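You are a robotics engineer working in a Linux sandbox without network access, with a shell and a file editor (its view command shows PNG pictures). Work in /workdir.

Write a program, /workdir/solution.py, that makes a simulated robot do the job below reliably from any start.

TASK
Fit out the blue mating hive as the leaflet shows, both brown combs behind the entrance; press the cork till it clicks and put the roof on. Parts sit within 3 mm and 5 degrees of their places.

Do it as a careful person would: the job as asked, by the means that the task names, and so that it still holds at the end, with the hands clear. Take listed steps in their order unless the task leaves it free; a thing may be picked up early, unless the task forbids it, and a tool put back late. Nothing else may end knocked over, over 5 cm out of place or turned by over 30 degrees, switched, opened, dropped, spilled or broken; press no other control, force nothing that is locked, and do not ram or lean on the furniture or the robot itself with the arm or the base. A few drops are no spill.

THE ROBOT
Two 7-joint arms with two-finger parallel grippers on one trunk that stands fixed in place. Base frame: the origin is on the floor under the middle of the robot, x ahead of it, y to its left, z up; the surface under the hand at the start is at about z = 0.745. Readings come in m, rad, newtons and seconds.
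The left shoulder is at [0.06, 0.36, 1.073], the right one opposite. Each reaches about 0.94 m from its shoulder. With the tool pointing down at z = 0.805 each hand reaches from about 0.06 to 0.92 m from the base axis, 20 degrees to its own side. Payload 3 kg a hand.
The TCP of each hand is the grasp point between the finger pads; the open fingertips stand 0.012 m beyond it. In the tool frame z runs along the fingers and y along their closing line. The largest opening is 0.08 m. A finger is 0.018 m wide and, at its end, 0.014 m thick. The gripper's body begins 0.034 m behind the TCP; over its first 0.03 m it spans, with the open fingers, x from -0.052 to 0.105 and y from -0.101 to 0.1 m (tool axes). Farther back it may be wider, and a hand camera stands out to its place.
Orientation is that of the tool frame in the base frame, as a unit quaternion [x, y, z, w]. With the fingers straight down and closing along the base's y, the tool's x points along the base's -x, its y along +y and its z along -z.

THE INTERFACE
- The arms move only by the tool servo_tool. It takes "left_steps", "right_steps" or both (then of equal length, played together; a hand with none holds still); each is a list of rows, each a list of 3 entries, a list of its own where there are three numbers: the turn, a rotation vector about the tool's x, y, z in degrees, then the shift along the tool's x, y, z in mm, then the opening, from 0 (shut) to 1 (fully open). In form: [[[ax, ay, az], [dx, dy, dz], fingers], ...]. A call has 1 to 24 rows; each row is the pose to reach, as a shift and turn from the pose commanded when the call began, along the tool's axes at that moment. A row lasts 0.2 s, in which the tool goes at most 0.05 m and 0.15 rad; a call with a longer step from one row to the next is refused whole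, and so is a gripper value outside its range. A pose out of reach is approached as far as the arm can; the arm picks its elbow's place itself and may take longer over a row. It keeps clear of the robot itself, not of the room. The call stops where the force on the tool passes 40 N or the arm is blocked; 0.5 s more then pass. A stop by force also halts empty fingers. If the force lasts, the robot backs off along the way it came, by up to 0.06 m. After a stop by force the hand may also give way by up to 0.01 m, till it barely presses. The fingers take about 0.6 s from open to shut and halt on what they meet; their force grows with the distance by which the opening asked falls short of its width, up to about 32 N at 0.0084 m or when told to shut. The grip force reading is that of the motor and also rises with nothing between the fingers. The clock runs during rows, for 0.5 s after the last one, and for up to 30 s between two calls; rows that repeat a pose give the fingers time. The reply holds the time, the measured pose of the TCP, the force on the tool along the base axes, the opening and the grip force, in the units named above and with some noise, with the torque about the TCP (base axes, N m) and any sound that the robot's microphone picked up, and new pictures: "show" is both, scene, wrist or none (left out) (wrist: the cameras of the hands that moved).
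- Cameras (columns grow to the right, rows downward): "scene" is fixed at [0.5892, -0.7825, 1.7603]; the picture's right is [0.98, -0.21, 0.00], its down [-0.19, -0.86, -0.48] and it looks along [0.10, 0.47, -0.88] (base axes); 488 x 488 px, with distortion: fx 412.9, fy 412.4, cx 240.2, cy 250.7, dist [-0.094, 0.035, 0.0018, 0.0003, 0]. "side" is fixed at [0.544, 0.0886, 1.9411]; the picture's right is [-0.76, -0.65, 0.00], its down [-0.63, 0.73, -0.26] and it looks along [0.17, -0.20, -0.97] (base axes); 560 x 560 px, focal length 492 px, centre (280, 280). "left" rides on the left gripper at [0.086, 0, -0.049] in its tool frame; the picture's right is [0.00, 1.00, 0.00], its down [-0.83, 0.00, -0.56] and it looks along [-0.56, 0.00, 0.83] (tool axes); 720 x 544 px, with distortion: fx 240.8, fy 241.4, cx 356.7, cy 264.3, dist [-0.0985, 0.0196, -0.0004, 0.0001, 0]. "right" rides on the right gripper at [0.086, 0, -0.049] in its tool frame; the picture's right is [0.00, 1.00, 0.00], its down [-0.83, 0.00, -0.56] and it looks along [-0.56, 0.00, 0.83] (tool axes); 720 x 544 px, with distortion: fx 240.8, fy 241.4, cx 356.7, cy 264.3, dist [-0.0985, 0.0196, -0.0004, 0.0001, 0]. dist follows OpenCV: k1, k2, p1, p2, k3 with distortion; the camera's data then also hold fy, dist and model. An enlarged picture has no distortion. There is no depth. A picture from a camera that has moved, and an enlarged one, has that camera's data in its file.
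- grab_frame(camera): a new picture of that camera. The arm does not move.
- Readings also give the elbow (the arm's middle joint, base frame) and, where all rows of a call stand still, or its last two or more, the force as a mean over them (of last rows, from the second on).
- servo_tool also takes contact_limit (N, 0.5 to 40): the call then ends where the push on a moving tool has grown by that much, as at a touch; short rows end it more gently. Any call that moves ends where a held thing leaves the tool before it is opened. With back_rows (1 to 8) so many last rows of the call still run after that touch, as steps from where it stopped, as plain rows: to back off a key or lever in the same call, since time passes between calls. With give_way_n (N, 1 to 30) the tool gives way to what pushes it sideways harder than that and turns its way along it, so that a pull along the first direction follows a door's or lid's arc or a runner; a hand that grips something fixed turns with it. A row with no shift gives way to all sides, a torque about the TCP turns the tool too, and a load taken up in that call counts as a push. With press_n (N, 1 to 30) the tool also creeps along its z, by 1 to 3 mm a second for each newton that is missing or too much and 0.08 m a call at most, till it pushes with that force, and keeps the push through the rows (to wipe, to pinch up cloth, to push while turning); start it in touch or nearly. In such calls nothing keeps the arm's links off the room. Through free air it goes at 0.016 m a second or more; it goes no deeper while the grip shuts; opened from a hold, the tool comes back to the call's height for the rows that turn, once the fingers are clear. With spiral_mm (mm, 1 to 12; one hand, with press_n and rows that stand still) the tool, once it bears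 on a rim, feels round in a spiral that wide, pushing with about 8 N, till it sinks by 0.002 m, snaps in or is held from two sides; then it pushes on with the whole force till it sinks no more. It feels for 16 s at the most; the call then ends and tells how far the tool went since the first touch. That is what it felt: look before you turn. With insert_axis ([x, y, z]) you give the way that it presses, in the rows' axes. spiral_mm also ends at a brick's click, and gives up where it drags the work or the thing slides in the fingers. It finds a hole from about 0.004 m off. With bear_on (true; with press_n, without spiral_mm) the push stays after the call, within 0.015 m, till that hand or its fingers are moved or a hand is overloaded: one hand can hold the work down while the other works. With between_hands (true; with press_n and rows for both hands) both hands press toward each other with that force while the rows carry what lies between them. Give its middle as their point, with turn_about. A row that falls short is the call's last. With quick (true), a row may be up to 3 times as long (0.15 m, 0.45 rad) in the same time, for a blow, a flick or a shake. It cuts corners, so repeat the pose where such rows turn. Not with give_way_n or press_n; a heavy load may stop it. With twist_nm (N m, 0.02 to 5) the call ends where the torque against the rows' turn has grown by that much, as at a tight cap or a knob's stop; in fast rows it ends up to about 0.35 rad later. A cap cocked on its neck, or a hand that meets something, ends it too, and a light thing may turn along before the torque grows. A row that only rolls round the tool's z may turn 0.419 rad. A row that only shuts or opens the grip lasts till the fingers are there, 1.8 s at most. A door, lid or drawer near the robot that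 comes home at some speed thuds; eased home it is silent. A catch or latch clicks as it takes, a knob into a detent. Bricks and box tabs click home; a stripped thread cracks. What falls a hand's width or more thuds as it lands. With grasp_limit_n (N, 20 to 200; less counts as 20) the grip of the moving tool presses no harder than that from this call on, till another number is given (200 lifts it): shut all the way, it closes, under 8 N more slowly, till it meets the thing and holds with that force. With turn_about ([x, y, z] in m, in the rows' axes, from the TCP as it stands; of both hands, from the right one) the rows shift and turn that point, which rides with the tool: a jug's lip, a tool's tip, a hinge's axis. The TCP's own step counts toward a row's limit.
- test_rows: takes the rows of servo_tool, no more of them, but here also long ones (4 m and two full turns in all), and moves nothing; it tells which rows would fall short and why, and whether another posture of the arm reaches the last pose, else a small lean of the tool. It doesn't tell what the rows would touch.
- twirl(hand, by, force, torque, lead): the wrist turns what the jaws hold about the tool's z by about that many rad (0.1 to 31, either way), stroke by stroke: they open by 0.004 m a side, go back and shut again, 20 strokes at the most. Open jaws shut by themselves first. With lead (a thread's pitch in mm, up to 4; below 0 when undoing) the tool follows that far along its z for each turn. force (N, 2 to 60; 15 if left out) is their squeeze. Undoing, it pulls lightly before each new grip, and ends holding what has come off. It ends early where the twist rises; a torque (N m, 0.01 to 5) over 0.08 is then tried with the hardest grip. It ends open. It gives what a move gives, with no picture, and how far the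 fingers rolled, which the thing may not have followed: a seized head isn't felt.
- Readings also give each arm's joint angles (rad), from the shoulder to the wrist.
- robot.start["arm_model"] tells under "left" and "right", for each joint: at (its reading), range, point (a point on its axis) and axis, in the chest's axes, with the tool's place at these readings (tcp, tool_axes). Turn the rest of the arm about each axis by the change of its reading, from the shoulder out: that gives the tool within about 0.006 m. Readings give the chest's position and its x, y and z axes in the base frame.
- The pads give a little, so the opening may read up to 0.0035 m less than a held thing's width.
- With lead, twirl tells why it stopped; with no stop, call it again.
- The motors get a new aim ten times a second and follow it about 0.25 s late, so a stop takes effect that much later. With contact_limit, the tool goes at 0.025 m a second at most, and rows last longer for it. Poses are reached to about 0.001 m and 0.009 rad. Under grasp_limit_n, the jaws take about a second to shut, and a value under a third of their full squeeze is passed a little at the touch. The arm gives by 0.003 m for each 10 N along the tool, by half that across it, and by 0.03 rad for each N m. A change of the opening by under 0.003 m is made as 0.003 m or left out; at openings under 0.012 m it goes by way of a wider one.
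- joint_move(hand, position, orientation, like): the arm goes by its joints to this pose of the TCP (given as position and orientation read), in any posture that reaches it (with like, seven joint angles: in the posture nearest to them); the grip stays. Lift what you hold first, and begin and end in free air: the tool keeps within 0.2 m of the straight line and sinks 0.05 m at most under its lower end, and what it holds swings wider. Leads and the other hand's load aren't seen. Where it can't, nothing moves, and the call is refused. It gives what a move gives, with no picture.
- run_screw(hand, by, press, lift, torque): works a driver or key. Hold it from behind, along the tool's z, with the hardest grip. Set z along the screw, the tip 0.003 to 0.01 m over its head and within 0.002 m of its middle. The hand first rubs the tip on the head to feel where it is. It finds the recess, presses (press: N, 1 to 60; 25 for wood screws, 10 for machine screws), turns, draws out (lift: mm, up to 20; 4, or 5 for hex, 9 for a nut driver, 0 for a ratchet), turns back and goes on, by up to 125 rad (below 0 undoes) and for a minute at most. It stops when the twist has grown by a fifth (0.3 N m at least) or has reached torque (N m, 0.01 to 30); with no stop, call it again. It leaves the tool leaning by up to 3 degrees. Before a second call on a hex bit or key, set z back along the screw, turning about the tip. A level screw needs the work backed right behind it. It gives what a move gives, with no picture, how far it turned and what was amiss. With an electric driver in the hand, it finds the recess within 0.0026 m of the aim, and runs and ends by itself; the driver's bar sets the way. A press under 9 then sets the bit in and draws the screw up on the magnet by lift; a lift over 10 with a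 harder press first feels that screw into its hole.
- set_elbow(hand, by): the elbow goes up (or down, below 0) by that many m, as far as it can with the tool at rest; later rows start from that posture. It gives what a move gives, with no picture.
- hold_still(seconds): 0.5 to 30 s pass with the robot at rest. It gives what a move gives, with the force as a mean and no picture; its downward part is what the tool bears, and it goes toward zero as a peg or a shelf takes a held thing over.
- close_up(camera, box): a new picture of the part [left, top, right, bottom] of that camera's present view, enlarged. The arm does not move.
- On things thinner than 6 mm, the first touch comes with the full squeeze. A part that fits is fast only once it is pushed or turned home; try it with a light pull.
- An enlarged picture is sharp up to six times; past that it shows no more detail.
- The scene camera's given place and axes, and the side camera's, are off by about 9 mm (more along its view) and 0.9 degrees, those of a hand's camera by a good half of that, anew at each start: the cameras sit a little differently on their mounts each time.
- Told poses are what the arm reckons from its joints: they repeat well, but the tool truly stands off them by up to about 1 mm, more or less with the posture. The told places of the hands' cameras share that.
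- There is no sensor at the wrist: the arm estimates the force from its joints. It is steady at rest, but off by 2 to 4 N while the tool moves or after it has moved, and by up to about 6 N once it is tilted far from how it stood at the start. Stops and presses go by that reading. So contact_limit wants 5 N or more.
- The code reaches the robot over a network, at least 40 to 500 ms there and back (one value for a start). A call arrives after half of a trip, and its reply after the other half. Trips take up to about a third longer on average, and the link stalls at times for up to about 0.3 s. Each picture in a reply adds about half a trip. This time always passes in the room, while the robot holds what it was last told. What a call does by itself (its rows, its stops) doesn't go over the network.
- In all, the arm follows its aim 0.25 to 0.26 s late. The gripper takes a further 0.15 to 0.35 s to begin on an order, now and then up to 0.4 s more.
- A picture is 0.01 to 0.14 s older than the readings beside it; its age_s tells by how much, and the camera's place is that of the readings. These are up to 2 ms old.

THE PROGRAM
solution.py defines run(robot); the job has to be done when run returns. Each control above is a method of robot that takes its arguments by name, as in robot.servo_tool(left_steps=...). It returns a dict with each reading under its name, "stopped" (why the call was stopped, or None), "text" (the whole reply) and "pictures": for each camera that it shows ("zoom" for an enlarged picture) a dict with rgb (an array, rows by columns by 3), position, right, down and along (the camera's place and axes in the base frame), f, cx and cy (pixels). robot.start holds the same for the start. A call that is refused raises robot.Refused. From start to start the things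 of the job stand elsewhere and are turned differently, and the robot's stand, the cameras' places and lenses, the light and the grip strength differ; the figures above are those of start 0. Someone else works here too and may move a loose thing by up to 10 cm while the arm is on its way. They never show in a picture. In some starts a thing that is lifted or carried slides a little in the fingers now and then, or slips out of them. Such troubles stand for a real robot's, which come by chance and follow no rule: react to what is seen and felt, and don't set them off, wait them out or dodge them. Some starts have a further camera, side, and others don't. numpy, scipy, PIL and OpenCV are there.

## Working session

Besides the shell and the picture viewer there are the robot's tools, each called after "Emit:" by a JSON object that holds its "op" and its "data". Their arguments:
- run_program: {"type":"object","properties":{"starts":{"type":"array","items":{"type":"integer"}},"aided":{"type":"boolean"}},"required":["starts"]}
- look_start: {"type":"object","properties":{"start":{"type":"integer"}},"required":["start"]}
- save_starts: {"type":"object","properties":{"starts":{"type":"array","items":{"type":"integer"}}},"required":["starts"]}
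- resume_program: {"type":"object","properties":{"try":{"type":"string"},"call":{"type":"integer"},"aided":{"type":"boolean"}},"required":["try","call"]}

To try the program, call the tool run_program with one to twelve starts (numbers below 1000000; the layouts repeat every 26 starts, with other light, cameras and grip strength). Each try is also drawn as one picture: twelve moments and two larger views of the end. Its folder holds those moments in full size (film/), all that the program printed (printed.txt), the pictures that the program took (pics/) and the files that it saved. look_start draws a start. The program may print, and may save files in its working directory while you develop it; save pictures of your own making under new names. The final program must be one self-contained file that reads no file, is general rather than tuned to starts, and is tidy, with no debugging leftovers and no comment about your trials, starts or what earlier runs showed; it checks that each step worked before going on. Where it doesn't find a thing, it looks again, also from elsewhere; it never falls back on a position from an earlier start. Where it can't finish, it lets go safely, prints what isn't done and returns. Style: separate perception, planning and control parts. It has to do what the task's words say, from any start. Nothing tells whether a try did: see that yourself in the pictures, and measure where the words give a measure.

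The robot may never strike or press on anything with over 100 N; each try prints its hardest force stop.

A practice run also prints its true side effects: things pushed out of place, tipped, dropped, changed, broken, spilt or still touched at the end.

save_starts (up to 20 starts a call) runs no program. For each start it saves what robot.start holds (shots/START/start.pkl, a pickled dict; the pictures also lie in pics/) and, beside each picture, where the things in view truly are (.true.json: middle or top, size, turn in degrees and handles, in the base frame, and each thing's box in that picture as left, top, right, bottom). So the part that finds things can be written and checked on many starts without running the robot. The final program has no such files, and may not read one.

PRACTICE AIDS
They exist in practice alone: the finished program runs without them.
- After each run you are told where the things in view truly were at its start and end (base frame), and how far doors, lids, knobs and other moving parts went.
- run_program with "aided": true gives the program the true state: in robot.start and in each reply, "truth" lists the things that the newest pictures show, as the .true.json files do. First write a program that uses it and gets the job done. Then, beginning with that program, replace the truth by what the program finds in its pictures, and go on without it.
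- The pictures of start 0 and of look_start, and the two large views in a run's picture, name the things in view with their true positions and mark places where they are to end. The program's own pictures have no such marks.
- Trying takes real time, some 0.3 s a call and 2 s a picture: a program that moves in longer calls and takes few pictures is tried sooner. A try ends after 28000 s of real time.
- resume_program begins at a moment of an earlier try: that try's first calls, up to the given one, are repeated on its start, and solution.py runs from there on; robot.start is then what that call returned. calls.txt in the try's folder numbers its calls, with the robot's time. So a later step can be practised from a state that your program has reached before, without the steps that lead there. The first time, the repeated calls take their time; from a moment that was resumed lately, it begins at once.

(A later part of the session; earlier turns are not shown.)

```bash
cd /workdir && cat src/c_fitting.py src/d_finding.py
```

```text
# ======================================================================================
# Perception, part 1: colours, camera views and fitting solids to the edges in pictures
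# ======================================================================================

LONG_EDGE = 40      # pixels past which more of the same straight edge tells little more


def ramp(value, start, end):
    return np.clip((value - start) / (end - start), 0, 1)


def likeness(material, rgb):
    """How much (0 to 1) each pixel looks like the material."""
    colour = COLOURS[material]
    hsv = cv2.cvtColor(np.asarray(rgb, np.float32).reshape(-1, 1, 3), cv2.COLOR_RGB2HSV).reshape(rgb.shape)
    off = np.abs((hsv[..., 0] - colour.hue + 180) % 360 - 180)
    return (ramp(off, colour.spread * 1.3, colour.spread * 0.8) * ramp(hsv[..., 1], *colour.saturation)
            * ramp(hsv[..., 2], *colour.brightness))


class Mount:
    """How a camera truly sits, against its told place: a shift and a turn in its own axes."""

    def __init__(self, shift_doubt, turn_doubt):
        self.error = np.zeros(6)
        self.doubt = np.r_[shift_doubt, [turn_doubt] * 3]

    @property
    def correction(self):
        return pose(rot(self.error[3:]), self.error[:3])


class View:
    """A picture with its camera, and the robot's own parts that may stand in it."""

    def __init__(self, picture, mount):
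        self.rgb = np.asarray(picture["rgb"])[..., :3]
        left, _, right = np.linalg.svd(np.column_stack([picture[axis] for axis in ("right", "down", "along")]))
        self.told = pose(left @ right, picture["position"])
        self.focal = float(picture["f"])
        self.centre = np.array([picture["cx"], picture["cy"]], float)
        self.size = np.array(self.rgb.shape[1::-1])
        if picture.get("dist") is not None:
            lens = np.array([[self.focal, 0, self.centre[0] - 0.5],
                             [0, picture.get("fy", self.focal), self.centre[1] - 0.5], [0, 0, 1]])
            plain = lens.copy()
            plain[1, 1] = self.focal
            self.rgb = cv2.undistort(self.rgb, lens, np.asarray(picture["dist"], float), None, plain)
        self.smooth = cv2.GaussianBlur(self.rgb.astype(np.float32), (0, 0), 0.8)
        self.mount, self.robot_parts = mount, []

    def slopes(self):
        """The brightness slopes (to the right, downward) in each pixel's most telling colour, evened for noise."""
        root = np.sqrt(self.smooth + 20)
        both = np.stack([cv2.Sobel(root, cv2.CV_32F, *order) * 3 for order in ((1, 0), (0, 1))], axis=-1)
        return np.take_along_axis(both, (both ** 2).sum(3).argmax(2)[..., None, None], 2)[:, :, 0]

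    def grain(self):
        """The slope that noise and wood grain alone make in this picture."""
        return float(np.percentile(np.linalg.norm(self.slopes[::3, ::3], axis=2), 35))

    def edges(self):
        """The pixels that lie on edges, a step along the edge from each, and how plain they are."""
        whole = (self.slopes * 10).astype(np.int16)
        least = 15 + 15 * self.grain
        rows, columns = np.nonzero(cv2.Canny(whole[..., 0].copy(), whole[..., 1].copy(), least, least, L2gradient=True))
        slopes = self.slopes[rows, columns]
        plainness = ramp(np.linalg.norm(slopes, axis=1), 1.5 + 1.5 * self.grain, 10 + 3 * self.grain)
        return np.column_stack([columns, rows]) + 0.5, unit(slopes[:, ::-1] * (-1, 1)), plainness

    @property
    def camera(self):
        return self.told @ self.mount.correction

    def project(self, points):
        local = apply(inverse(self.camera), points)
        return self.focal * local[..., :2] / np.maximum(local[..., 2:], 1e-3) + self.centre

    def rays(self, pixels):
        flat = (np.asarray(pixels, float) - self.centre) / self.focal
        return unit(np.concatenate([flat, np.ones(flat.shape[:-1] + (1,))], axis=-1)) @ self.camera[:3, :3].T

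    def on_level(self, pixels, height):
        rays, origin = self.rays(pixels), self.camera[:3, 3]
        return origin + rays * (height - origin[2]) / np.minimum(rays[..., 2:], -1e-3)

    def hits(self, pixels, body, others):
        """What these pixels should show, as cast gives it; the body has the index 0."""
        around = [other for other in (*others, *self.robot_parts) if other.name != body.name]
        return cast(self.camera[:3, 3], self.rays(pixels), [body, *around])

    def inside(self, pixels, margin=0):
        return np.all((pixels > margin) & (pixels < self.size - margin), axis=-1)

    def sample(self, image, pixels):
        grid = (pixels.reshape(-1, 1, 2) - 0.5).astype(np.float32)
        values = [cv2.remap(image, part, None, cv2.INTER_LINEAR, borderMode=cv2.BORDER_REPLICATE)
                  for part in np.array_split(grid, len(grid) // 30000 + 1)]
        return np.concatenate(values).reshape(pixels.shape[:-1] + image.shape[2:])

    def covered(self, bodies, counts):
        """The pixels on and just around those pieces of the bodies that count."""
        mask = np.zeros(self.size[::-1], np.uint8)
        for body in bodies:
            for piece in body.solid.pieces:
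                points = apply(body.pose, piece.points)
                if counts(piece, points):
                    pixels = np.clip(self.project(points), -3000, 3000).astype(np.int32)
                    cv2.fillConvexPoly(mask, cv2.convexHull(pixels), 1)
        return cv2.dilate(mask, np.ones((7, 7))) > 0

    def pixel_size(self, point):
        return max(apply(inverse(self.camera), point)[2], 0.02) / self.focal


@dataclass
class Outline:
    """Points on those edges of a body that a view should show."""
    local: np.ndarray        # in the body's frame
    normal: np.ndarray       # across the edge, in the picture
    materials: np.ndarray    # on the edge's two sides
    worth: np.ndarray        # pixels of edge that each point stands for; fewer on long edges and faint ones

    def select(self, chosen):
        return Outline(*(values[chosen] for values in vars(self).values()))


def outline(body, view, others, count=350):
    solid, eye = body.solid, view.camera[:3, 3]
    ends = solid.points[solid.edge_ends]
    facing = np.einsum("esk,ek->es", solid.edge_normals, apply(inverse(body.pose), eye) - ends.mean(1)) > 0
    gentle = (solid.edge_normals[:, 0] * solid.edge_normals[:, 1]).sum(1) > 0.9
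    ahead = (apply(inverse(view.camera) @ body.pose, ends)[..., 2] > 0.01).all(1)
    edges = np.flatnonzero(np.where(gentle, facing[:, 0] != facing[:, 1], facing.any(1)) & ahead)
    tips = view.project(apply(body.pose, ends[edges]))
    lengths = np.minimum(np.linalg.norm(tips[:, 1] - tips[:, 0], axis=1), 3000)
    counts = np.where(lengths < 3, 0, np.ceil(lengths / max(4.0, lengths.sum() / (3 * count)))).astype(int)
    which = np.repeat(np.arange(len(edges)), counts)
    share = (np.arange(len(which)) - np.repeat(np.cumsum(counts) - counts, counts) + 0.5) / counts[which]
    edge = edges[which]
    local = ends[edge, 0] + share[:, None] * (ends[edge, 1] - ends[edge, 0])
    normal = unit(tips[which, 1] - tips[which, 0]) @ np.array([[0.0, 1], [-1, 0]])
    points = apply(body.pose, local)
    pixels = view.project(points)
    seen = view.inside(pixels, 4)
    local, normal, which, points, pixels = (x[seen] for x in (local, normal, which, points, pixels))

    sides = np.concatenate([pixels - 0.3 * normal, pixels + 0.3 * normal])
    hits = view.hits(sides, body, others)
    length, face, material, owner = (x.reshape(2, len(pixels), *x.shape[1:]).swapaxes(0, 1) for x in hits)
    behind = np.minimum(length, 9.0) - np.linalg.norm(points - eye, axis=1)[:, None]
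    slack = 0.6 * MM + 2 * view.pixel_size(body.middle)
    own, unhidden = owner == 0, behind > -slack
    visible = own.any(1) & unhidden.any(1) & (own | unhidden).all(1)
    real = ((material[:, 0] != material[:, 1]) | ((face[:, 0] * face[:, 1]).sum(1) < 0.9)
            | (behind.max(1) > 2 * slack))
    clear = (material != "robot").all(1)
    shown = visible & real & clear
    worth = lengths[which] / counts[which]
    worth /= 1 + np.bincount(which, worth * shown)[which] / LONG_EDGE
    return Outline(local, normal, material, worth * np.where(material[:, 0] == material[:, 1], 0.4, 1)).select(shown)


def find_edges(view, pixels, shape, reach):
    """Search across each expected edge; gives how far off (px) the likeliest edge lies, and how plain it is."""
    steps = np.arange(-int(reach) - 4, int(reach) + 5)
    along = shape.normal @ np.array([[0.0, 1], [-1, 0]])
    grid = pixels[:, None] + steps[:, None] * shape.normal[:, None]
    profile = sum(view.sample(view.smooth, grid + side * along[:, None]) for side in (-1.5, 0, 1.5)) / 3
    slope = np.linalg.norm(profile[:, 2:] - profile[:, :-2], axis=2) / 2
    contrast = slope / np.sqrt(profile[:, 1:-1].max(2) + 20) * 12
    peak = (slope[:, 2:-2] >= slope[:, 1:-3]) & (slope[:, 2:-2] > slope[:, 3:-1])
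    strength = np.where(peak & view.inside(grid[:, 3:-3], 2), contrast[:, 2:-2], 0)
    plainness = ramp(strength, 0.5 + 1.2 * view.grain, 3 + 2.5 * view.grain)
    for material in COLOURS.keys() & set(shape.materials.ravel()):
        rows = np.flatnonzero((shape.materials == material).any(1))
        like, expected = likeness(material, profile[rows]), shape.materials[rows] == material
        before, after = np.maximum(like[:, :-6], like[:, 1:-5]), np.maximum(like[:, 5:-1], like[:, 6:])
        for side, seen in enumerate((before, after)):
            plainness[rows] *= np.where(expected[:, side, None], 0.1 + 0.9 * ramp(seen, 0, 0.5),
                                        1 - 0.7 * ramp(seen, 0.5, 1) * COLOURS[material].stands_out)
    score = plainness * np.minimum(strength, 25) ** 0.4 * np.exp(-0.5 * (steps[3:-3] / (0.7 * reach)) ** 2)
    rows, best = np.arange(len(pixels)), score.argmax(1)
    left, middle, right = (slope[rows, best + k] for k in (1, 2, 3))
    fraction = np.clip(0.5 * (left - right) / np.minimum(left - 2 * middle + right, -1e-6), -0.5, 0.5)
    return steps[best + 3] + fraction, plainness[rows, best]


@dataclass
class Estimate:
    """A body being fitted: the pose expected of it and how far it may stand off that (shift, turn)."""
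    body: Body
    doubt: np.ndarray
    axes: np.ndarray = field(default_factory=lambda: np.eye(3))
    pivot: np.ndarray = None        # the body's point that the shift refers to; its middle if none is given
    expected_worth: float = 0.0     # of its edges in the views
    found_worth: float = 0.0
    spread: np.ndarray = None

    def __post_init__(self):
        self.expected = self.body.pose.copy()
        self.body = self.body.at(self.body.pose.copy())
        self.pivot = self.body.solid.centre if self.pivot is None else self.pivot

    @property
    def centre(self):
        return apply(self.body.pose, self.pivot)

    @property
    def support(self):
        """How well the views bear it out, from 0 to 1."""
        return self.found_worth / (self.expected_worth + 10)


def doubt(xy_mm, z_mm, tilt_deg, yaw_deg):
    return np.array([xy_mm * MM, xy_mm * MM, z_mm * MM, tilt_deg * DEG, tilt_deg * DEG, yaw_deg * DEG])


def edge_equations(view, estimate, shape, targets):
    """Residuals (px) of outline points against found edges, with derivatives by body pose and camera mount."""
    camera, points = view.camera, apply(estimate.body.pose, shape.local)
    local = apply(inverse(camera), points)
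    residual = ((view.project(points) - targets) * shape.normal).sum(1)
    flat = local[:, :2] / local[:, 2:]
    by_local = np.column_stack([shape.normal, -(shape.normal * flat).sum(1)]) * view.focal / local[:, 2:]
    by_point = by_local @ camera[:3, :3].T
    by_body = np.hstack([by_point, np.cross(points - estimate.centre, by_point)])
    return residual, by_body, -np.hstack([by_local, np.cross(local, by_local)])


def fit(estimates, views, others=(), reaches_mm=(4, 2, 1, 0.6), mounts=(), count=350):
    """Move the bodies (and the given camera mounts) till their edges lie on those in the views."""
    size = 6 * (len(estimates) + len(mounts))
    for reach_mm in reaches_mm:
        matches = []
        for index, estimate in enumerate(estimates):
            body = estimate.body
            for view in views:
                shape = outline(body, view, others, count)
                if len(shape.local):
                    reach = float(np.clip(reach_mm * MM / view.pixel_size(body.middle), 2.5, 60))
                    pixels = view.project(apply(body.pose, shape.local))
                    offset, weight = find_edges(view, pixels, shape, reach)
                    matches.append((index, view, shape, pixels + offset[:, None] * shape.normal, weight, reach))
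        for tolerance in (0.6, 0.4, 0.3, 0.25):
            normal, gradient = np.zeros((size, size)), np.zeros(size)
            for index, view, shape, targets, weight, reach in matches:
                residual, by_body, by_mount = edge_equations(view, estimates[index], shape, targets)
                jacobian = np.zeros((len(residual), size))
                jacobian[:, 6 * index:6 * index + 6] = by_body
                if view.mount in mounts:
                    at = 6 * (len(estimates) + list(mounts).index(view.mount))
                    jacobian[:, at:at + 6] = by_mount
                scale = max(tolerance * reach, 0.8)
                weights = weight * shape.worth / (1 + (residual / scale) ** 2) ** 2 / (2.5 * scale) ** 2
                normal += jacobian.T @ (jacobian * weights[:, None])
                gradient += jacobian.T @ (residual * weights)
            for index, estimate in enumerate(estimates):
                block, axes = slice(6 * index, 6 * index + 6), np.kron(np.eye(2), estimate.axes)
                stiffness = axes @ np.diag(estimate.doubt ** -2.0) @ axes.T
                off = np.r_[estimate.centre - apply(estimate.expected, estimate.pivot),
                            rotvec(estimate.body.pose[:3, :3] @ estimate.expected[:3, :3].T)]
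                normal[block, block] += stiffness
                gradient[block] += stiffness @ off
            for index, mount in enumerate(mounts, len(estimates)):
                block = slice(6 * index, 6 * index + 6)
                normal[block, block] += np.diag(mount.doubt ** -2.0)
                gradient[block] += mount.error / mount.doubt ** 2
            step = -np.linalg.solve(normal, gradient).reshape(-1, 6)
            for estimate, change in zip(estimates, step):
                centre = estimate.centre
                estimate.body.pose = pose(rot(change[3:]), centre + change[:3]) @ shift(*-centre) @ estimate.body.pose
            for mount, change in zip(mounts, step[len(estimates):]):
                mount.error = mount.error + change
    for estimate, spread in zip(estimates, np.sqrt(np.diag(np.linalg.inv(normal))).reshape(-1, 6)):
        estimate.expected_worth, estimate.found_worth, estimate.spread = 0.0, 0.0, spread
    for index, view, shape, targets, weight, _ in matches:
        estimate = estimates[index]
        residual = edge_equations(view, estimate, shape, targets)[0]
        close = np.abs(residual) < max(1.3, 0.55 * MM / view.pixel_size(estimate.body.middle))
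        estimate.expected_worth += shape.worth.sum()
        estimate.found_worth += (shape.worth * weight)[close].sum()
# ======================================================================================
# Perception, part 2: guessing where a thing is, and picking the guess that fits
# ======================================================================================

WORK_AREA = np.array([[0.42, -0.9], [1.1, 0.55]])
DIRECTIONS = 12


def set_down(solid, at, level):
    return moved(at, EZ * (level - apply(at, solid.points)[:, 2].min()))


@functools.lru_cache(maxsize=None)
def level_edges(solid, up):
    """For a solid lying with this direction up: its pose, points on the rims of its top faces, their directions."""
    lying = set_down(solid, pose(align(up, EZ)), 0)
    normals = solid.edge_normals @ lying[:3, :3].T
    rims = (normals[..., 2].max(1) > 0.999) & (normals[..., 2].min(1) < 0.99)
    ends, outward = apply(lying, solid.points[solid.edge_ends[rims]]), unit(normals[rims].sum(1) * (1, 1, 0))
    lengths = np.linalg.norm(ends[:, 1] - ends[:, 0], axis=1)
    along = (np.arange(140) + 0.5) / 140 * lengths.sum()
    edge = np.searchsorted(np.cumsum(lengths), along)
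    share = (np.cumsum(lengths)[edge] - along) / lengths[edge]
    points, outward = ends[edge, 0] + share[:, None] * (ends[edge, 1] - ends[edge, 0]), outward[edge]
    beside = points + 0.3 * MM * np.array([EZ - outward, outward + 0.03 * EZ])
    bare = (solid.gaps(apply(inverse(lying), beside), MM) > 0).all(0)
    return lying, points[bare], np.arctan2(outward[bare, 0], -outward[bare, 1])


def edge_evidence(view, hidden, level, corner, shape, step):
    """A plan of the edges in a view, one layer for each direction, as if they all lay at this level."""
    pixels, tangents, plainness = view.edges
    points = view.on_level(pixels, level)
    way = view.on_level(pixels + tangents, level) - points
    layers = np.arctan2(way[:, 1], way[:, 0]) / np.pi * DIRECTIONS
    cells = np.rint((points[:, :2] - corner) / step).astype(int)
    inside = np.all((cells >= 0) & (cells < shape), axis=1) & ~hidden[tuple(pixels.astype(int).T[::-1])]
    evidence = np.zeros((DIRECTIONS, *shape), np.float32)
    for rounded in (np.floor, np.ceil):
        index = (rounded(layers[inside]).astype(int) % DIRECTIONS, *cells[inside].T)
        np.maximum.at(evidence, index, plainness[inside])
    wide = np.array([cv2.blur(cv2.dilate(layer, np.ones((3, 3))), (3, 3)) for layer in evidence])
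    return wide - 0.8 * np.array([cv2.blur(layer, (11, 11)) for layer in wide])


def scan(kind, up, view, others, base, count):
    """Poses on a level base at which the rims of the thing's top faces lie on edges of the picture."""
    lying, points, angles = level_edges(kind.solid, tuple(up))
    radius = np.linalg.norm(points[:, :2], axis=1).max()
    step = float(np.clip(radius / 22, 1.5 * MM, 4 * MM))
    seen = view.on_level(np.array(list(itertools.product(*zip((0, 0), view.size)))), base)[:, :2]
    low, high = np.clip(seen.min(0), *WORK_AREA), np.clip(seen.max(0), *WORK_AREA)
    rim, shape = int(radius / step) + 2, ((high - low) / step).astype(int) + 1
    levels = np.round(points[:, 2] / step) * step
    hidden = view.covered(others, lambda _, corners: corners[:, 2].max() > base + levels.max())
    evidence = {level: edge_evidence(view, hidden, base + level, low - rim * step, shape + 2 * rim, step)
                for level in set(levels)}
    spins = kind.spins if abs(up[2]) > 0.9 else 1
    yaws = np.arange(0, 2 * np.pi / spins, 1.5 * step / radius) if spins < ROUND else [0.0]
    scores = np.zeros((len(yaws), *shape), np.float32)
    for score, yaw in zip(scores, yaws):
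        cells = np.rint(points @ rot(EZ, yaw).T / step).astype(int) + rim
        layers = np.rint((angles + yaw) / np.pi * DIRECTIONS).astype(int) % DIRECTIONS
        for (x, y, _), layer, level in zip(cells, layers, levels):
            score += evidence[level][layer, x:x + shape[0], y:y + shape[1]]
    peaks = np.argwhere(scores == ndimage.maximum_filter(scores, 7, mode=("wrap", "nearest", "nearest")))
    peaks = peaks[np.argsort(-scores[tuple(peaks.T)])[:count]]
    return [upright(*(low + step * np.array([x, y])), base, yaws[k]) @ lying for k, x, y in peaks]


@dataclass
class Blob:
    """A patch of a thing's colour in a view."""
    view: View
    rim: np.ndarray

    def spot(self, height=TABLE + 30 * MM):
        return self.view.on_level((self.rim.min(0) + self.rim.max(0)) / 2, height)

    def tangent_planes(self):
        """Planes through the camera that touch the patch all round: outward normals and offsets."""
        angles = np.arange(16) * np.pi / 8
        ways = np.column_stack([np.cos(angles), np.sin(angles)])
        extents = ((self.rim - self.view.centre) @ ways.T).max(0) + 0.5
        normals = unit(np.column_stack([ways, -extents / self.view.focal])) @ self.view.camera[:3, :3].T
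        return normals, normals @ self.view.camera[:3, 3]


@functools.lru_cache(maxsize=None)
def coloured_points(kind):
    return np.vstack([piece.points for piece in kind.solid.pieces if piece.material == kind.colour])


def blobs(kind, view, others, strictness):
    """The patches of the thing's colour that are about its size and aren't known things."""
    explained = view.covered(others, lambda piece, _: piece.material == kind.colour)
    mask = ((likeness(kind.colour, view.smooth) > strictness) & ~explained).astype(np.uint8)
    for operation, size in ((cv2.MORPH_CLOSE, 3), (cv2.MORPH_OPEN, 5)):
        mask = cv2.morphologyEx(mask, operation, np.ones((size, size)))
    across = 2 * np.linalg.norm(coloured_points(kind) - coloured_points(kind).mean(0), axis=1).max()
    found = []
    for contour in cv2.findContours(mask, cv2.RETR_EXTERNAL, cv2.CHAIN_APPROX_SIMPLE)[0]:
        blob = Blob(view, contour[:, 0] + 0.5)
        spot = blob.spot()
        size = np.sqrt(cv2.contourArea(contour)) * view.pixel_size(spot) / across
        if 0.2 < size < 1.4 and np.all((spot[:2] > WORK_AREA[0]) & (spot[:2] < WORK_AREA[1])):
            found.append((abs(np.log(size / 0.6)), blob))
    return [blob for _, blob in sorted(found, key=lambda pair: pair[0])]


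@functools.lru_cache(maxsize=None)
def orientations(spins):
    """Rotations about 20 degrees apart that cover all the ways in which a thing can lie."""
    ups = [rot(EZ, azimuth) @ rot(EY, polar) @ EZ for polar in np.arange(9) * np.pi / 8
           for azimuth in np.arange(0, 2 * np.pi / spins - 1e-6, np.pi / 2 / max(round(4 * np.sin(polar)), 1e-6))]
    return np.array([rot(EZ, yaw) @ align(up, EZ) for up in ups for yaw in np.arange(18) * np.pi / 9])


def poses_from_blobs(kind, patches, count):
    """Poses at which the thing's coloured part fills the same patch in all these views."""
    normals, offsets = (np.concatenate(part) for part in zip(*(patch.tangent_planes() for patch in patches)))
    turns = orientations(kind.spins)
    room = offsets - (coloured_points(kind) @ turns.transpose(0, 2, 1) @ normals.T).max(1)
    lowest = (turns[:, 2] @ kind.solid.points.T).min(1)
    normals, room = np.vstack([normals, EZ]), np.column_stack([room, TABLE + BOARD / 2 - lowest])
    weights, scale = np.ones_like(room), 0.04 * kind.solid.radius + 0.5 * MM
    for _ in range(4):
        weights[:, -1] = 0.1
        weighted = normals.T * weights[:, None]
        places = np.linalg.solve(weighted @ normals, weighted @ room[..., None])[..., 0]
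        beyond = (places @ normals.T - room) / scale
        weights = 1 / (1 + np.where(beyond > 0, beyond, beyond / 2) ** 2)
    costs = np.log1p(beyond ** 2).sum(1) + np.maximum(TABLE - places[:, 2] - lowest, 0) / (2 * MM)
    return [pose(turns[k], places[k]) for k in np.argsort(costs)[:count]]


def colour_guesses(kind, views, others):
    """A list of guesses for each patch of the thing's colour."""
    for strictness in (0.85, 0.5) if kind.colour else ():
        found = [blobs(kind, view, others, strictness) for view in views]
        for blob in interleaved(found)[:3]:
            def gap(other):
                return min(norm(blob.spot(z) - other.spot(z)) for z in TABLE + np.arange(0, 0.13, 0.01))
            nearest = [min(in_view, key=gap) for in_view in found if in_view]
            yield poses_from_blobs(kind, [other for other in nearest if gap(other) < kind.solid.radius], 10)


def edge_guesses(kind, views, others):
    """A list of guesses for each view and each way in which the thing may lie flat."""
    base, count = (TABLE, 10) if kind.on_table else (TABLE + BOARD, 5 if kind.lid else 3)
    for view, up in itertools.product(views, kind.flats):
        turns = (0, np.pi) if kind.spins == 1 else (0,)
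        yield [found @ pose(rot(up, turn)) for found in scan(kind, up, view, others, base, count) for turn in turns]


def interleaved(lists):
    return [item for rank in itertools.zip_longest(*lists) for item in rank if item is not None]


def offset_of(name, at, goal):
    """How far a thing stands off a pose: the way of its middle, and the angle."""
    kind = KINDS[name]
    way = norm(apply(at, kind.solid.centre) - apply(goal, kind.solid.centre))
    if kind.spins == ROUND:
        return way, tilt_of(inverse(at) @ goal)
    return way, min(angle_between(at, twin) for twin in twins_of(name, goal))


def alike(name, first, second, way=5 * MM, angle=12 * DEG):
    return all(np.less(offset_of(name, first, second), (way, angle)))


def least_gap(points, bodies):
    """How near these points come to the table or the bodies; below zero where they sink in."""
    gaps = [body.solid.gaps(apply(inverse(body.pose), points), 30 * MM).min() for body in bodies]
    return min([points[..., 2].min() - TABLE, *gaps])


def clearance(body, others):
    return least_gap(apply(body.pose, body.solid.skin(body.solid.radius / 8)),
                     [other for other in others if other.name != body.name])


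def best_fit(name, guesses, views, others, leeway, resting=False):
    """Of these guesses, the one that fits the views best (and, if so asked, rests on something), or None."""
    def merit(estimate):
        gap = clearance(estimate.body, others) if resting else 0
        unrest = max(max(-gap, gap - BOARD * KINDS[name].lid) - 2.5 * MM, 0)
        return estimate.found_worth * estimate.support ** 3 * np.exp(-unrest / (4 * MM))

    taken = [other.pose for other in others if other.solid is KINDS[name].solid and other.name != name]
    estimates = [Estimate(body_of(name, guess), leeway) for guess in guesses]
    widest = float(np.clip(KINDS[name].solid.radius / MM / 8, 4, 12))
    for most, reaches, count in ((30, (widest, 0.6 * widest, 2), 80), (6, (0.6 * widest, 3, 1.5, 0.8), 150),
                                 (2, (3, 1.5, 0.8, 0.6), 300)):
        chosen = []
        for estimate in estimates:
            if len(chosen) < most and not any(alike(name, estimate.body.pose, e.body.pose) for e in chosen):
                chosen.append(estimate)
        for estimate in chosen:
            fit([estimate], views, others, reaches, count=count)
        free = [e for e in chosen if not any(alike(name, e.body.pose, other, 12 * MM, 0.5) for other in taken)]
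        estimates = sorted(free, key=merit, reverse=True)
    return estimates[0] if estimates else None


def tumbled(name, at):
    """The poses that a boxy thing could be mistaken for: quarter turns about its middle."""
    solid = KINDS[name].solid
    size = solid.high - solid.low
    return [at @ pose(turn, solid.centre) @ shift(*-solid.centre) for turn in Rotation.create_group("O").as_matrix()
            if np.abs(np.abs(turn) @ size - size).max() < 13 * MM]


def recognise(name, views, others, hints=()):
    """The best fit of a thing anywhere in these views, or None."""
    kind = KINDS[name]
    leeway = doubt(20, 0.2, 0.1, 10) if kind.on_table else doubt(20, 10, 15, 15)
    guesses = interleaved([hints, *edge_guesses(kind, views, others), *colour_guesses(kind, views, others)])
    best = best_fit(name, guesses, views, others, leeway, resting=not kind.on_table)
    if best and kind.colour:
        best = best_fit(name, [best.body.pose, *tumbled(name, best.body.pose)], views, others, leeway, resting=True)
    return best
```

```bash
cd /workdir && cat src/e_world.py src/f_kinematics.py
```

```text
# ======================================================================================
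# Perception, part 3: keeping track of the things
# ======================================================================================

CLEAR_LEVEL = TABLE + 0.135     # nothing loose on the table comes near this height
FAIR_SUPPORT, GOOD_SUPPORT = 0.38, 0.62


class World:
    """What is known to stand on the table."""

    def __init__(self):
        self.bodies = {}
        self.bases = {}         # for each part that sits in another: that one
        self.unsure = set()     # things that may no longer be where they were seen
        self.table = None       # the sides of an area that is surely table top

    def __getitem__(self, name):
        return self.bodies[name]

    def riders(self, name):
        return [part for rider, base in self.bases.items() if base == name for part in (rider, *self.riders(rider))]

    def root(self, name):
        return self.root(self.bases[name]) if name in self.bases else name

    def without(self, *names):
        return [body for name, body in self.bodies.items() if name not in names]

    def put(self, name, at):
        """Note a thing's pose; what sits in it goes along."""
        if name in self.bodies:
            change = at @ inverse(self[name].pose)
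            for rider in self.riders(name):
                self.bodies[rider] = body_of(rider, change @ self[rider].pose)
        self.bodies[name] = body_of(name, at)

    def copy(self):
        twin = World()
        twin.bodies, twin.bases, twin.table = dict(self.bodies), dict(self.bases), self.table
        return twin

    def mark_table(self):
        """Take the area between the things, as they stand now, for table top."""
        points = [body.corners if KINDS[name].on_table else body.middle for name, body in self.bodies.items()]
        self.table = ConvexHull(np.vstack(points)[:, :2]).equations

    def overhang(self, points):
        """How far each point lies outside the known table top."""
        return (points[..., :2] @ self.table[:, :2].T + self.table[:, 2]).max(-1)

    def table_spots(self):
        grid = np.array(list(itertools.product(*map(np.arange, *WORK_AREA, [15 * MM] * 2), [TABLE])))
        return grid[self.overhang(grid) < -10 * MM]

    def take(self, name):
        self.bases.pop(name, None)
        return self.bodies.pop(name)

    def goal(self, where):
        return self[where.base].pose @ where.seat if where.base else where.seat

    def stands(self, name):
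        return STANDS.get(KINDS[name], []) if "frame board" in self.bodies else []

    @property
    def ceiling(self):
        """The height above which the way is free."""
        return max([CLEAR_LEVEL, *(body.corners[:, 2].max() + 15 * MM for body in self.bodies.values())])


def leeway_of(name):
    """How far a thing may stand off the pose noted for it, in a close look."""
    return doubt(4, 1, 0.3, 3) if KINDS[name].on_table else doubt(4, 2, 3, 4)


def locate(world, name, views):
    """Look for a thing in its stands, then anywhere in the views; notes it and gives its support."""
    others, stands = world.without(name, *world.riders(name)), [world.goal(stand) for stand in world.stands(name)]
    best = best_fit(name, stands, views, others, doubt(3, 1.5, 3, 3))
    if not best or best.support < GOOD_SUPPORT:
        found = recognise(name, views, others, [world[name].pose] if name in world.bodies else [])
        if not best or best.support < FAIR_SUPPORT or (found and found.support > best.support + 0.1 and not alike(
                name, found.body.pose, best.body.pose, 10 * MM, 30 * DEG)):
            best = found
    if not best or best.support < KINDS[name].least_support:
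        return 0.0
    world.put(name, best.body.pose)
    world.bases.pop(name, None)
    if any(alike(name, best.body.pose, stand, 8 * MM) for stand in stands):
        world.bases[name] = "frame board"
    if name in LEAFLET and LEAFLET[name].base in world.bodies and is_down(world[name], world.goal(LEAFLET[name])):
        world.bases[name] = LEAFLET[name].base
    return best.support


def follow(world, name, views):
    """Whether a thing still stands where it was noted; if so, its pose is made more exact."""
    at = world[name].pose
    expected = upright(*at[:2, 3], TABLE, yaw_of(at)) if KINDS[name].on_table else at
    near = Estimate(body_of(name, expected), leeway_of(name))
    fit([near], views, world.without(name), (6, 4, 2, 1, 0.6, 0.5))
    if near.support < GOOD_SUPPORT and world.root(name) in (name, "frame board"):
        far = recognise(name, views, world.without(name, *world.riders(name)))
        if far and far.support > near.support + 0.1 and not alike(name, far.body.pose, near.body.pose, 8 * MM):
            world.put(name, far.body.pose)
            return False
    if near.support >= FAIR_SUPPORT:
        world.put(name, near.body.pose)
    return near.support >= FAIR_SUPPORT


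def follow_base(world, name, views):
    """Like follow, for a thing that others go into and that may itself sit, with some play, in the hive."""
    root = world.root(name)
    if not follow(world, root, views):
        return False
    if name != root:
        estimate = Estimate(world[name], doubt(1, 0.05, 0.05, 0.7))
        fit([estimate], views, world.without(name), (2.5, 1.5, 1, 0.6, 0.5))
        if estimate.support >= FAIR_SUPPORT:
            world.put(name, estimate.body.pose)
    return True


def support_in(view, body):
    estimate = Estimate(body, doubt(0.1, 0.1, 0.1, 0.1))
    fit([estimate], [view], (), (0.6,))
    return estimate.support


def fit_mount(mount, hive, near_views, far_views):
    """Set a camera's mount from its views of the hive; gives the hive as they show it, or None if they don't."""
    results = []
    for turn in (0, np.pi) if len(near_views) > 1 else ():
        mount.error = np.zeros(6)
        estimate = Estimate(hive.at(hive.pose @ pose(rot(EZ, turn))), doubt(15, 0.05, 0.02, 5))
        for _ in range(3):
            fit([estimate], near_views, (), (12, 8, 5, 3, 2, 1.2, 0.7, 0.6), [mount], 200)
        results.append((min(support_in(view, estimate.body) for view in near_views), estimate.body, mount.error))
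    support, hive, error = max(results, key=lambda result: result[0], default=(0, None, None))
    if support < 0.5:
        mount.error = np.zeros(6)
        return None
    mount.error, estimate = error, Estimate(hive, doubt(15, 0.05, 0.02, 5))
    for _ in range(2):
        fit([estimate], near_views + far_views, (), (5, 3, 2, 1.2, 0.7, 0.6), [mount], 300)
    if min(support_in(view, estimate.body) for view in near_views) > 0.9 * support:
        return estimate.body
    mount.error = error
    return hive


def pin(view, body, others):
    """Move a view's camera a little, so that it agrees with a body's noted pose; tells whether it then does."""
    view.told, view.mount = view.camera, Mount([1.5 * MM] * 3, 0.25 * DEG)
    estimate = Estimate(body, doubt(0.02, 0.02, 0.01, 0.01))
    fit([estimate], [view], others, (5, 3, 2, 1, 0.7, 0.6), [view.mount])
    return estimate.support >= FAIR_SUPPORT


def fit_load(load, tool, views, others):
    """The pose of the part in the fingers, where it may have slid or swung about their closing line."""
    leeway = np.array([2 * MM, 0.5 * MM, 2.5 * MM, 1 * DEG, 4 * DEG, 1 * DEG])
    in_hand, estimates = inverse(tool) @ load.pose, []
    for swing, slide in itertools.product((0, -8, 8, -18, 18, -30, 30), (0, 7)):
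        guess = moved(tool @ pose(rot(EY, swing * DEG)) @ in_hand, -EZ * slide * MM)
        estimates.append(Estimate(load.at(guess), leeway, tool[:3, :3], inverse(in_hand)[:3, 3]))
        fit(estimates[-1:], views, others, (5, 3, 2, 1, 0.6, 0.4))
        if estimates[0].support > GOOD_SUPPORT:
            break
    best = max(estimates, key=lambda estimate: estimate.found_worth * estimate.support)
    return best if best.support > estimates[0].support + 0.1 else estimates[0]


def colour_share(body, views, others):
    """How much of a body's upturned, coloured surface has that colour in the views."""
    colour, values = KINDS[body.name].colour, []
    for view in views if colour else ():
        pixels = view.project(apply(body.pose, body.solid.skin(3 * MM)))
        _, normal, material, owner = view.hits(pixels, body, others)
        shown = view.inside(pixels) & (owner == 0) & (normal[:, 2] > 0.7) & (material == colour)
        values += list(likeness(colour, view.sample(view.smooth, pixels))[shown])
    return sum(values) / (len(values) + 5)


def is_down(body, seat):
    """Whether a part has gone all the way down into a seat, whose walls then hold it in place."""
    level = abs((body.middle - body.at(seat).middle)[2]) < 2.2 * MM
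    return level and alike(body.name, body.pose, seat, 6 * MM, 4 * DEG)


def fit_seated(world, name, where, views):
    """The pose of a part that was let go at a place: in its seat, unless it is plainly higher up or aslant."""
    seat, middle, others = world.goal(where), KINDS[name].solid.centre, world.without(name)
    seated = Estimate(body_of(name, seat), doubt(2, 0.1, 0.1, 2))
    fit([seated], views, others, (3, 2, 1, 0.6, 0.5))
    guesses = [moved(seat, EZ * height) for height in (0, 6 * MM, 13 * MM, where.entry)]
    guesses += [moved(seat, EZ * 6 * MM) @ pose(rot(axis, angle * DEG), middle) @ shift(*-middle)
                for axis in (EX, EY) for angle in (-14, 14)]
    caught = best_fit(name, guesses, views, others, doubt(4, 4, 6, 6))
    return caught if caught and caught.support > max(seated.support + 0.1, FAIR_SUPPORT) else seated
# ======================================================================================
# Planning, part 1: what the arms can reach, and paths for the tool
# ======================================================================================

DOWN = np.diag([-1.0, 1, -1])
MOST_TWIST = 150 * DEG


def wrap(angle):
    return (angle + np.pi) % (2 * np.pi) - np.pi


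def tool_pose(position, heading, direction=-EZ):
    """The tool pointing in a direction; at heading 0 and straight down, its camera looks ahead."""
    return pose(align(-EZ, direction) @ rot(EZ, heading) @ DOWN, position)


def heading_of(tools):
    return np.arctan2(-tools[..., 1, 0] - tools[..., 0, 1], tools[..., 1, 1] - tools[..., 0, 0])


def lean_of(tools):
    return np.arccos(np.clip(-tools[..., 2, 2], -1, 1))


def capped(vectors, longest):
    return vectors * np.minimum(1, longest / np.maximum(np.linalg.norm(vectors, axis=-1, keepdims=True), 1e-9))


class Chain:
    """The joints of one arm."""

    def __init__(self, start, side):
        model, chest = start["arm_model"][side], pose(np.array(start["chest axes"]).T, start["chest position"])
        self.points, self.axes = apply(chest, model["point"]), unit(np.array(model["axis"]) @ chest[:3, :3].T)
        self.tool = chest @ pose(Rotation.from_matrix(np.array(model["tool_axes"]).T).as_matrix(), model["tcp"])
        self.at, limits = np.array(model["at"]), np.array(model["range"])
        self.low, self.high = limits[:, 0] + 0.1, limits[:, 1] - 0.1
        self.shoulder = self.points[0]
        self.middle_twist = (heading_of(self.tool) - self.bearing(self.tool[:3, 3])
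                             + np.sign(self.axes[6, 2]) * (limits[6].mean() - self.at[6]))

    def bearing(self, points):
        return np.arctan2(points[..., 1] - self.shoulder[1], points[..., 0] - self.shoulder[0])

    def span(self, points):
        return np.linalg.norm((points - self.shoulder)[..., :2], axis=-1)

    def twist(self, tools):
        """How far the wrist's last joint stands off the middle of its range."""
        return wrap(heading_of(tools) - self.bearing(tools[..., :3, 3]) - self.middle_twist)

    def strain(self, tools):
        """A cost for tool poses that grows toward the ends of the arm's range, and is infinite well past them."""
        twist, stretch = np.abs(self.twist(tools)), self.span(tools[..., :3, 3] - 0.2 * tools[..., :3, 2])
        cost = (lean_of(tools) / (38 * DEG)) ** 2 + (twist / (130 * DEG)) ** 4 + 2 * ramp(stretch, 0.73, 0.8)
        return np.where((twist < MOST_TWIST) & (stretch < 0.8), cost, np.inf)

    def forward(self, joints):
        """The tool's axes and place, and each joint's axis and point, for many postures."""
        turn, offset, axes, points = np.tile(np.eye(3), (len(joints), 1, 1)), np.zeros((len(joints), 3)), [], []
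        for axis, point, change in zip(self.axes, self.points, (joints - self.at).T):
            axes.append(turn @ axis)
            points.append(turn @ point + offset)
            turn = turn @ Rotation.from_rotvec(change[:, None] * axis).as_matrix()
            offset = points[-1] - turn @ point
        return turn @ self.tool[:3, :3], turn @ self.tool[:3, 3] + offset, np.stack(axes, 1), np.stack(points, 1)

    def reaches(self, tools, spare=6 * MM):
        """Which of these tool poses the arm can take, with some reach to spare."""
        goals = tools[:, :3, 3] + spare * unit(tools[:, :3, 3] - 0.2 * tools[:, :3, 2] - self.shoulder)
        joints = np.tile(self.at, (len(tools), 1))
        joints[:, 0] += np.sign(self.axes[0, 2]) * (self.bearing(goals) - self.bearing(self.tool[:3, 3]))
        joints[:, 6] += np.sign(self.axes[6, 2]) * (self.twist(tools) - self.twist(self.tool))
        willing = np.array([1, 1, 0.4, 1, 1, 1, 1])
        for _ in range(30):
            turn, place, axes, points = self.forward(np.clip(joints, self.low, self.high, out=joints))
            miss = goals - place
            slant = Rotation.from_matrix(tools[:, :3, :3] @ turn.transpose(0, 2, 1)).as_rotvec()
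            jacobian = np.concatenate([np.cross(axes, place[:, None] - points), 0.3 * axes], axis=2) * willing[:, None]
            error = np.hstack([capped(miss, 0.06), 0.3 * capped(slant, 0.2)])
            pull = np.linalg.solve(jacobian.transpose(0, 2, 1) @ jacobian + 3e-4 * np.eye(6), error[..., None])
            joints += capped((jacobian @ pull)[..., 0] * willing, 0.5)
        close = (np.linalg.norm(miss, axis=1) < 1 * MM) & (np.linalg.norm(slant, axis=1) < 0.4 * DEG)
        return close & (np.abs(self.twist(tools)) < MOST_TWIST)

    def sweep(self, start, end, pivot=np.zeros(3)):
        """A way between two tool poses that turns within the wrist's range, the pivot going straight."""
        ends = np.array([start, end])
        first, last = self.twist(ends) + self.bearing(ends[:, :3, 3]) + self.middle_twist

        def at(share):
            direction = (1 - share) * start[:3, 2] + share * end[:3, 2]
            result = tool_pose((1 - share) * apply(start, pivot) + share * apply(end, pivot),
                               first + share * (last - first), direction)
            return result @ shift(*-pivot)
        return at


def eased(way):
    """Rows along a way (a function from 0..1 to poses) that start and end gently."""
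    samples = [way(share) for share in np.linspace(0, 1, 13)]
    strides = 12 * max(max(distance(a, b) / 0.046, angle_between(a, b) / 0.14) for a, b in zip(samples, samples[1:]))
    for count in itertools.count(1):
        speeds = np.minimum(np.minimum(np.arange(1, count + 1), np.arange(count, 0, -1)) / 3, 1)
        if speeds.sum() >= strides:
            return [way(share) for share in np.cumsum(speeds) / speeds.sum()]


def line(start, end):
    return eased(functools.partial(between, start, end))


def creep(start, end, stride):
    """Rows at an even pace."""
    count = int(np.ceil(max(distance(start, end) / stride, angle_between(start, end) / (1.5 * DEG), 1)))
    return [between(start, end, k / count) for k in range(1, count + 1)]
```

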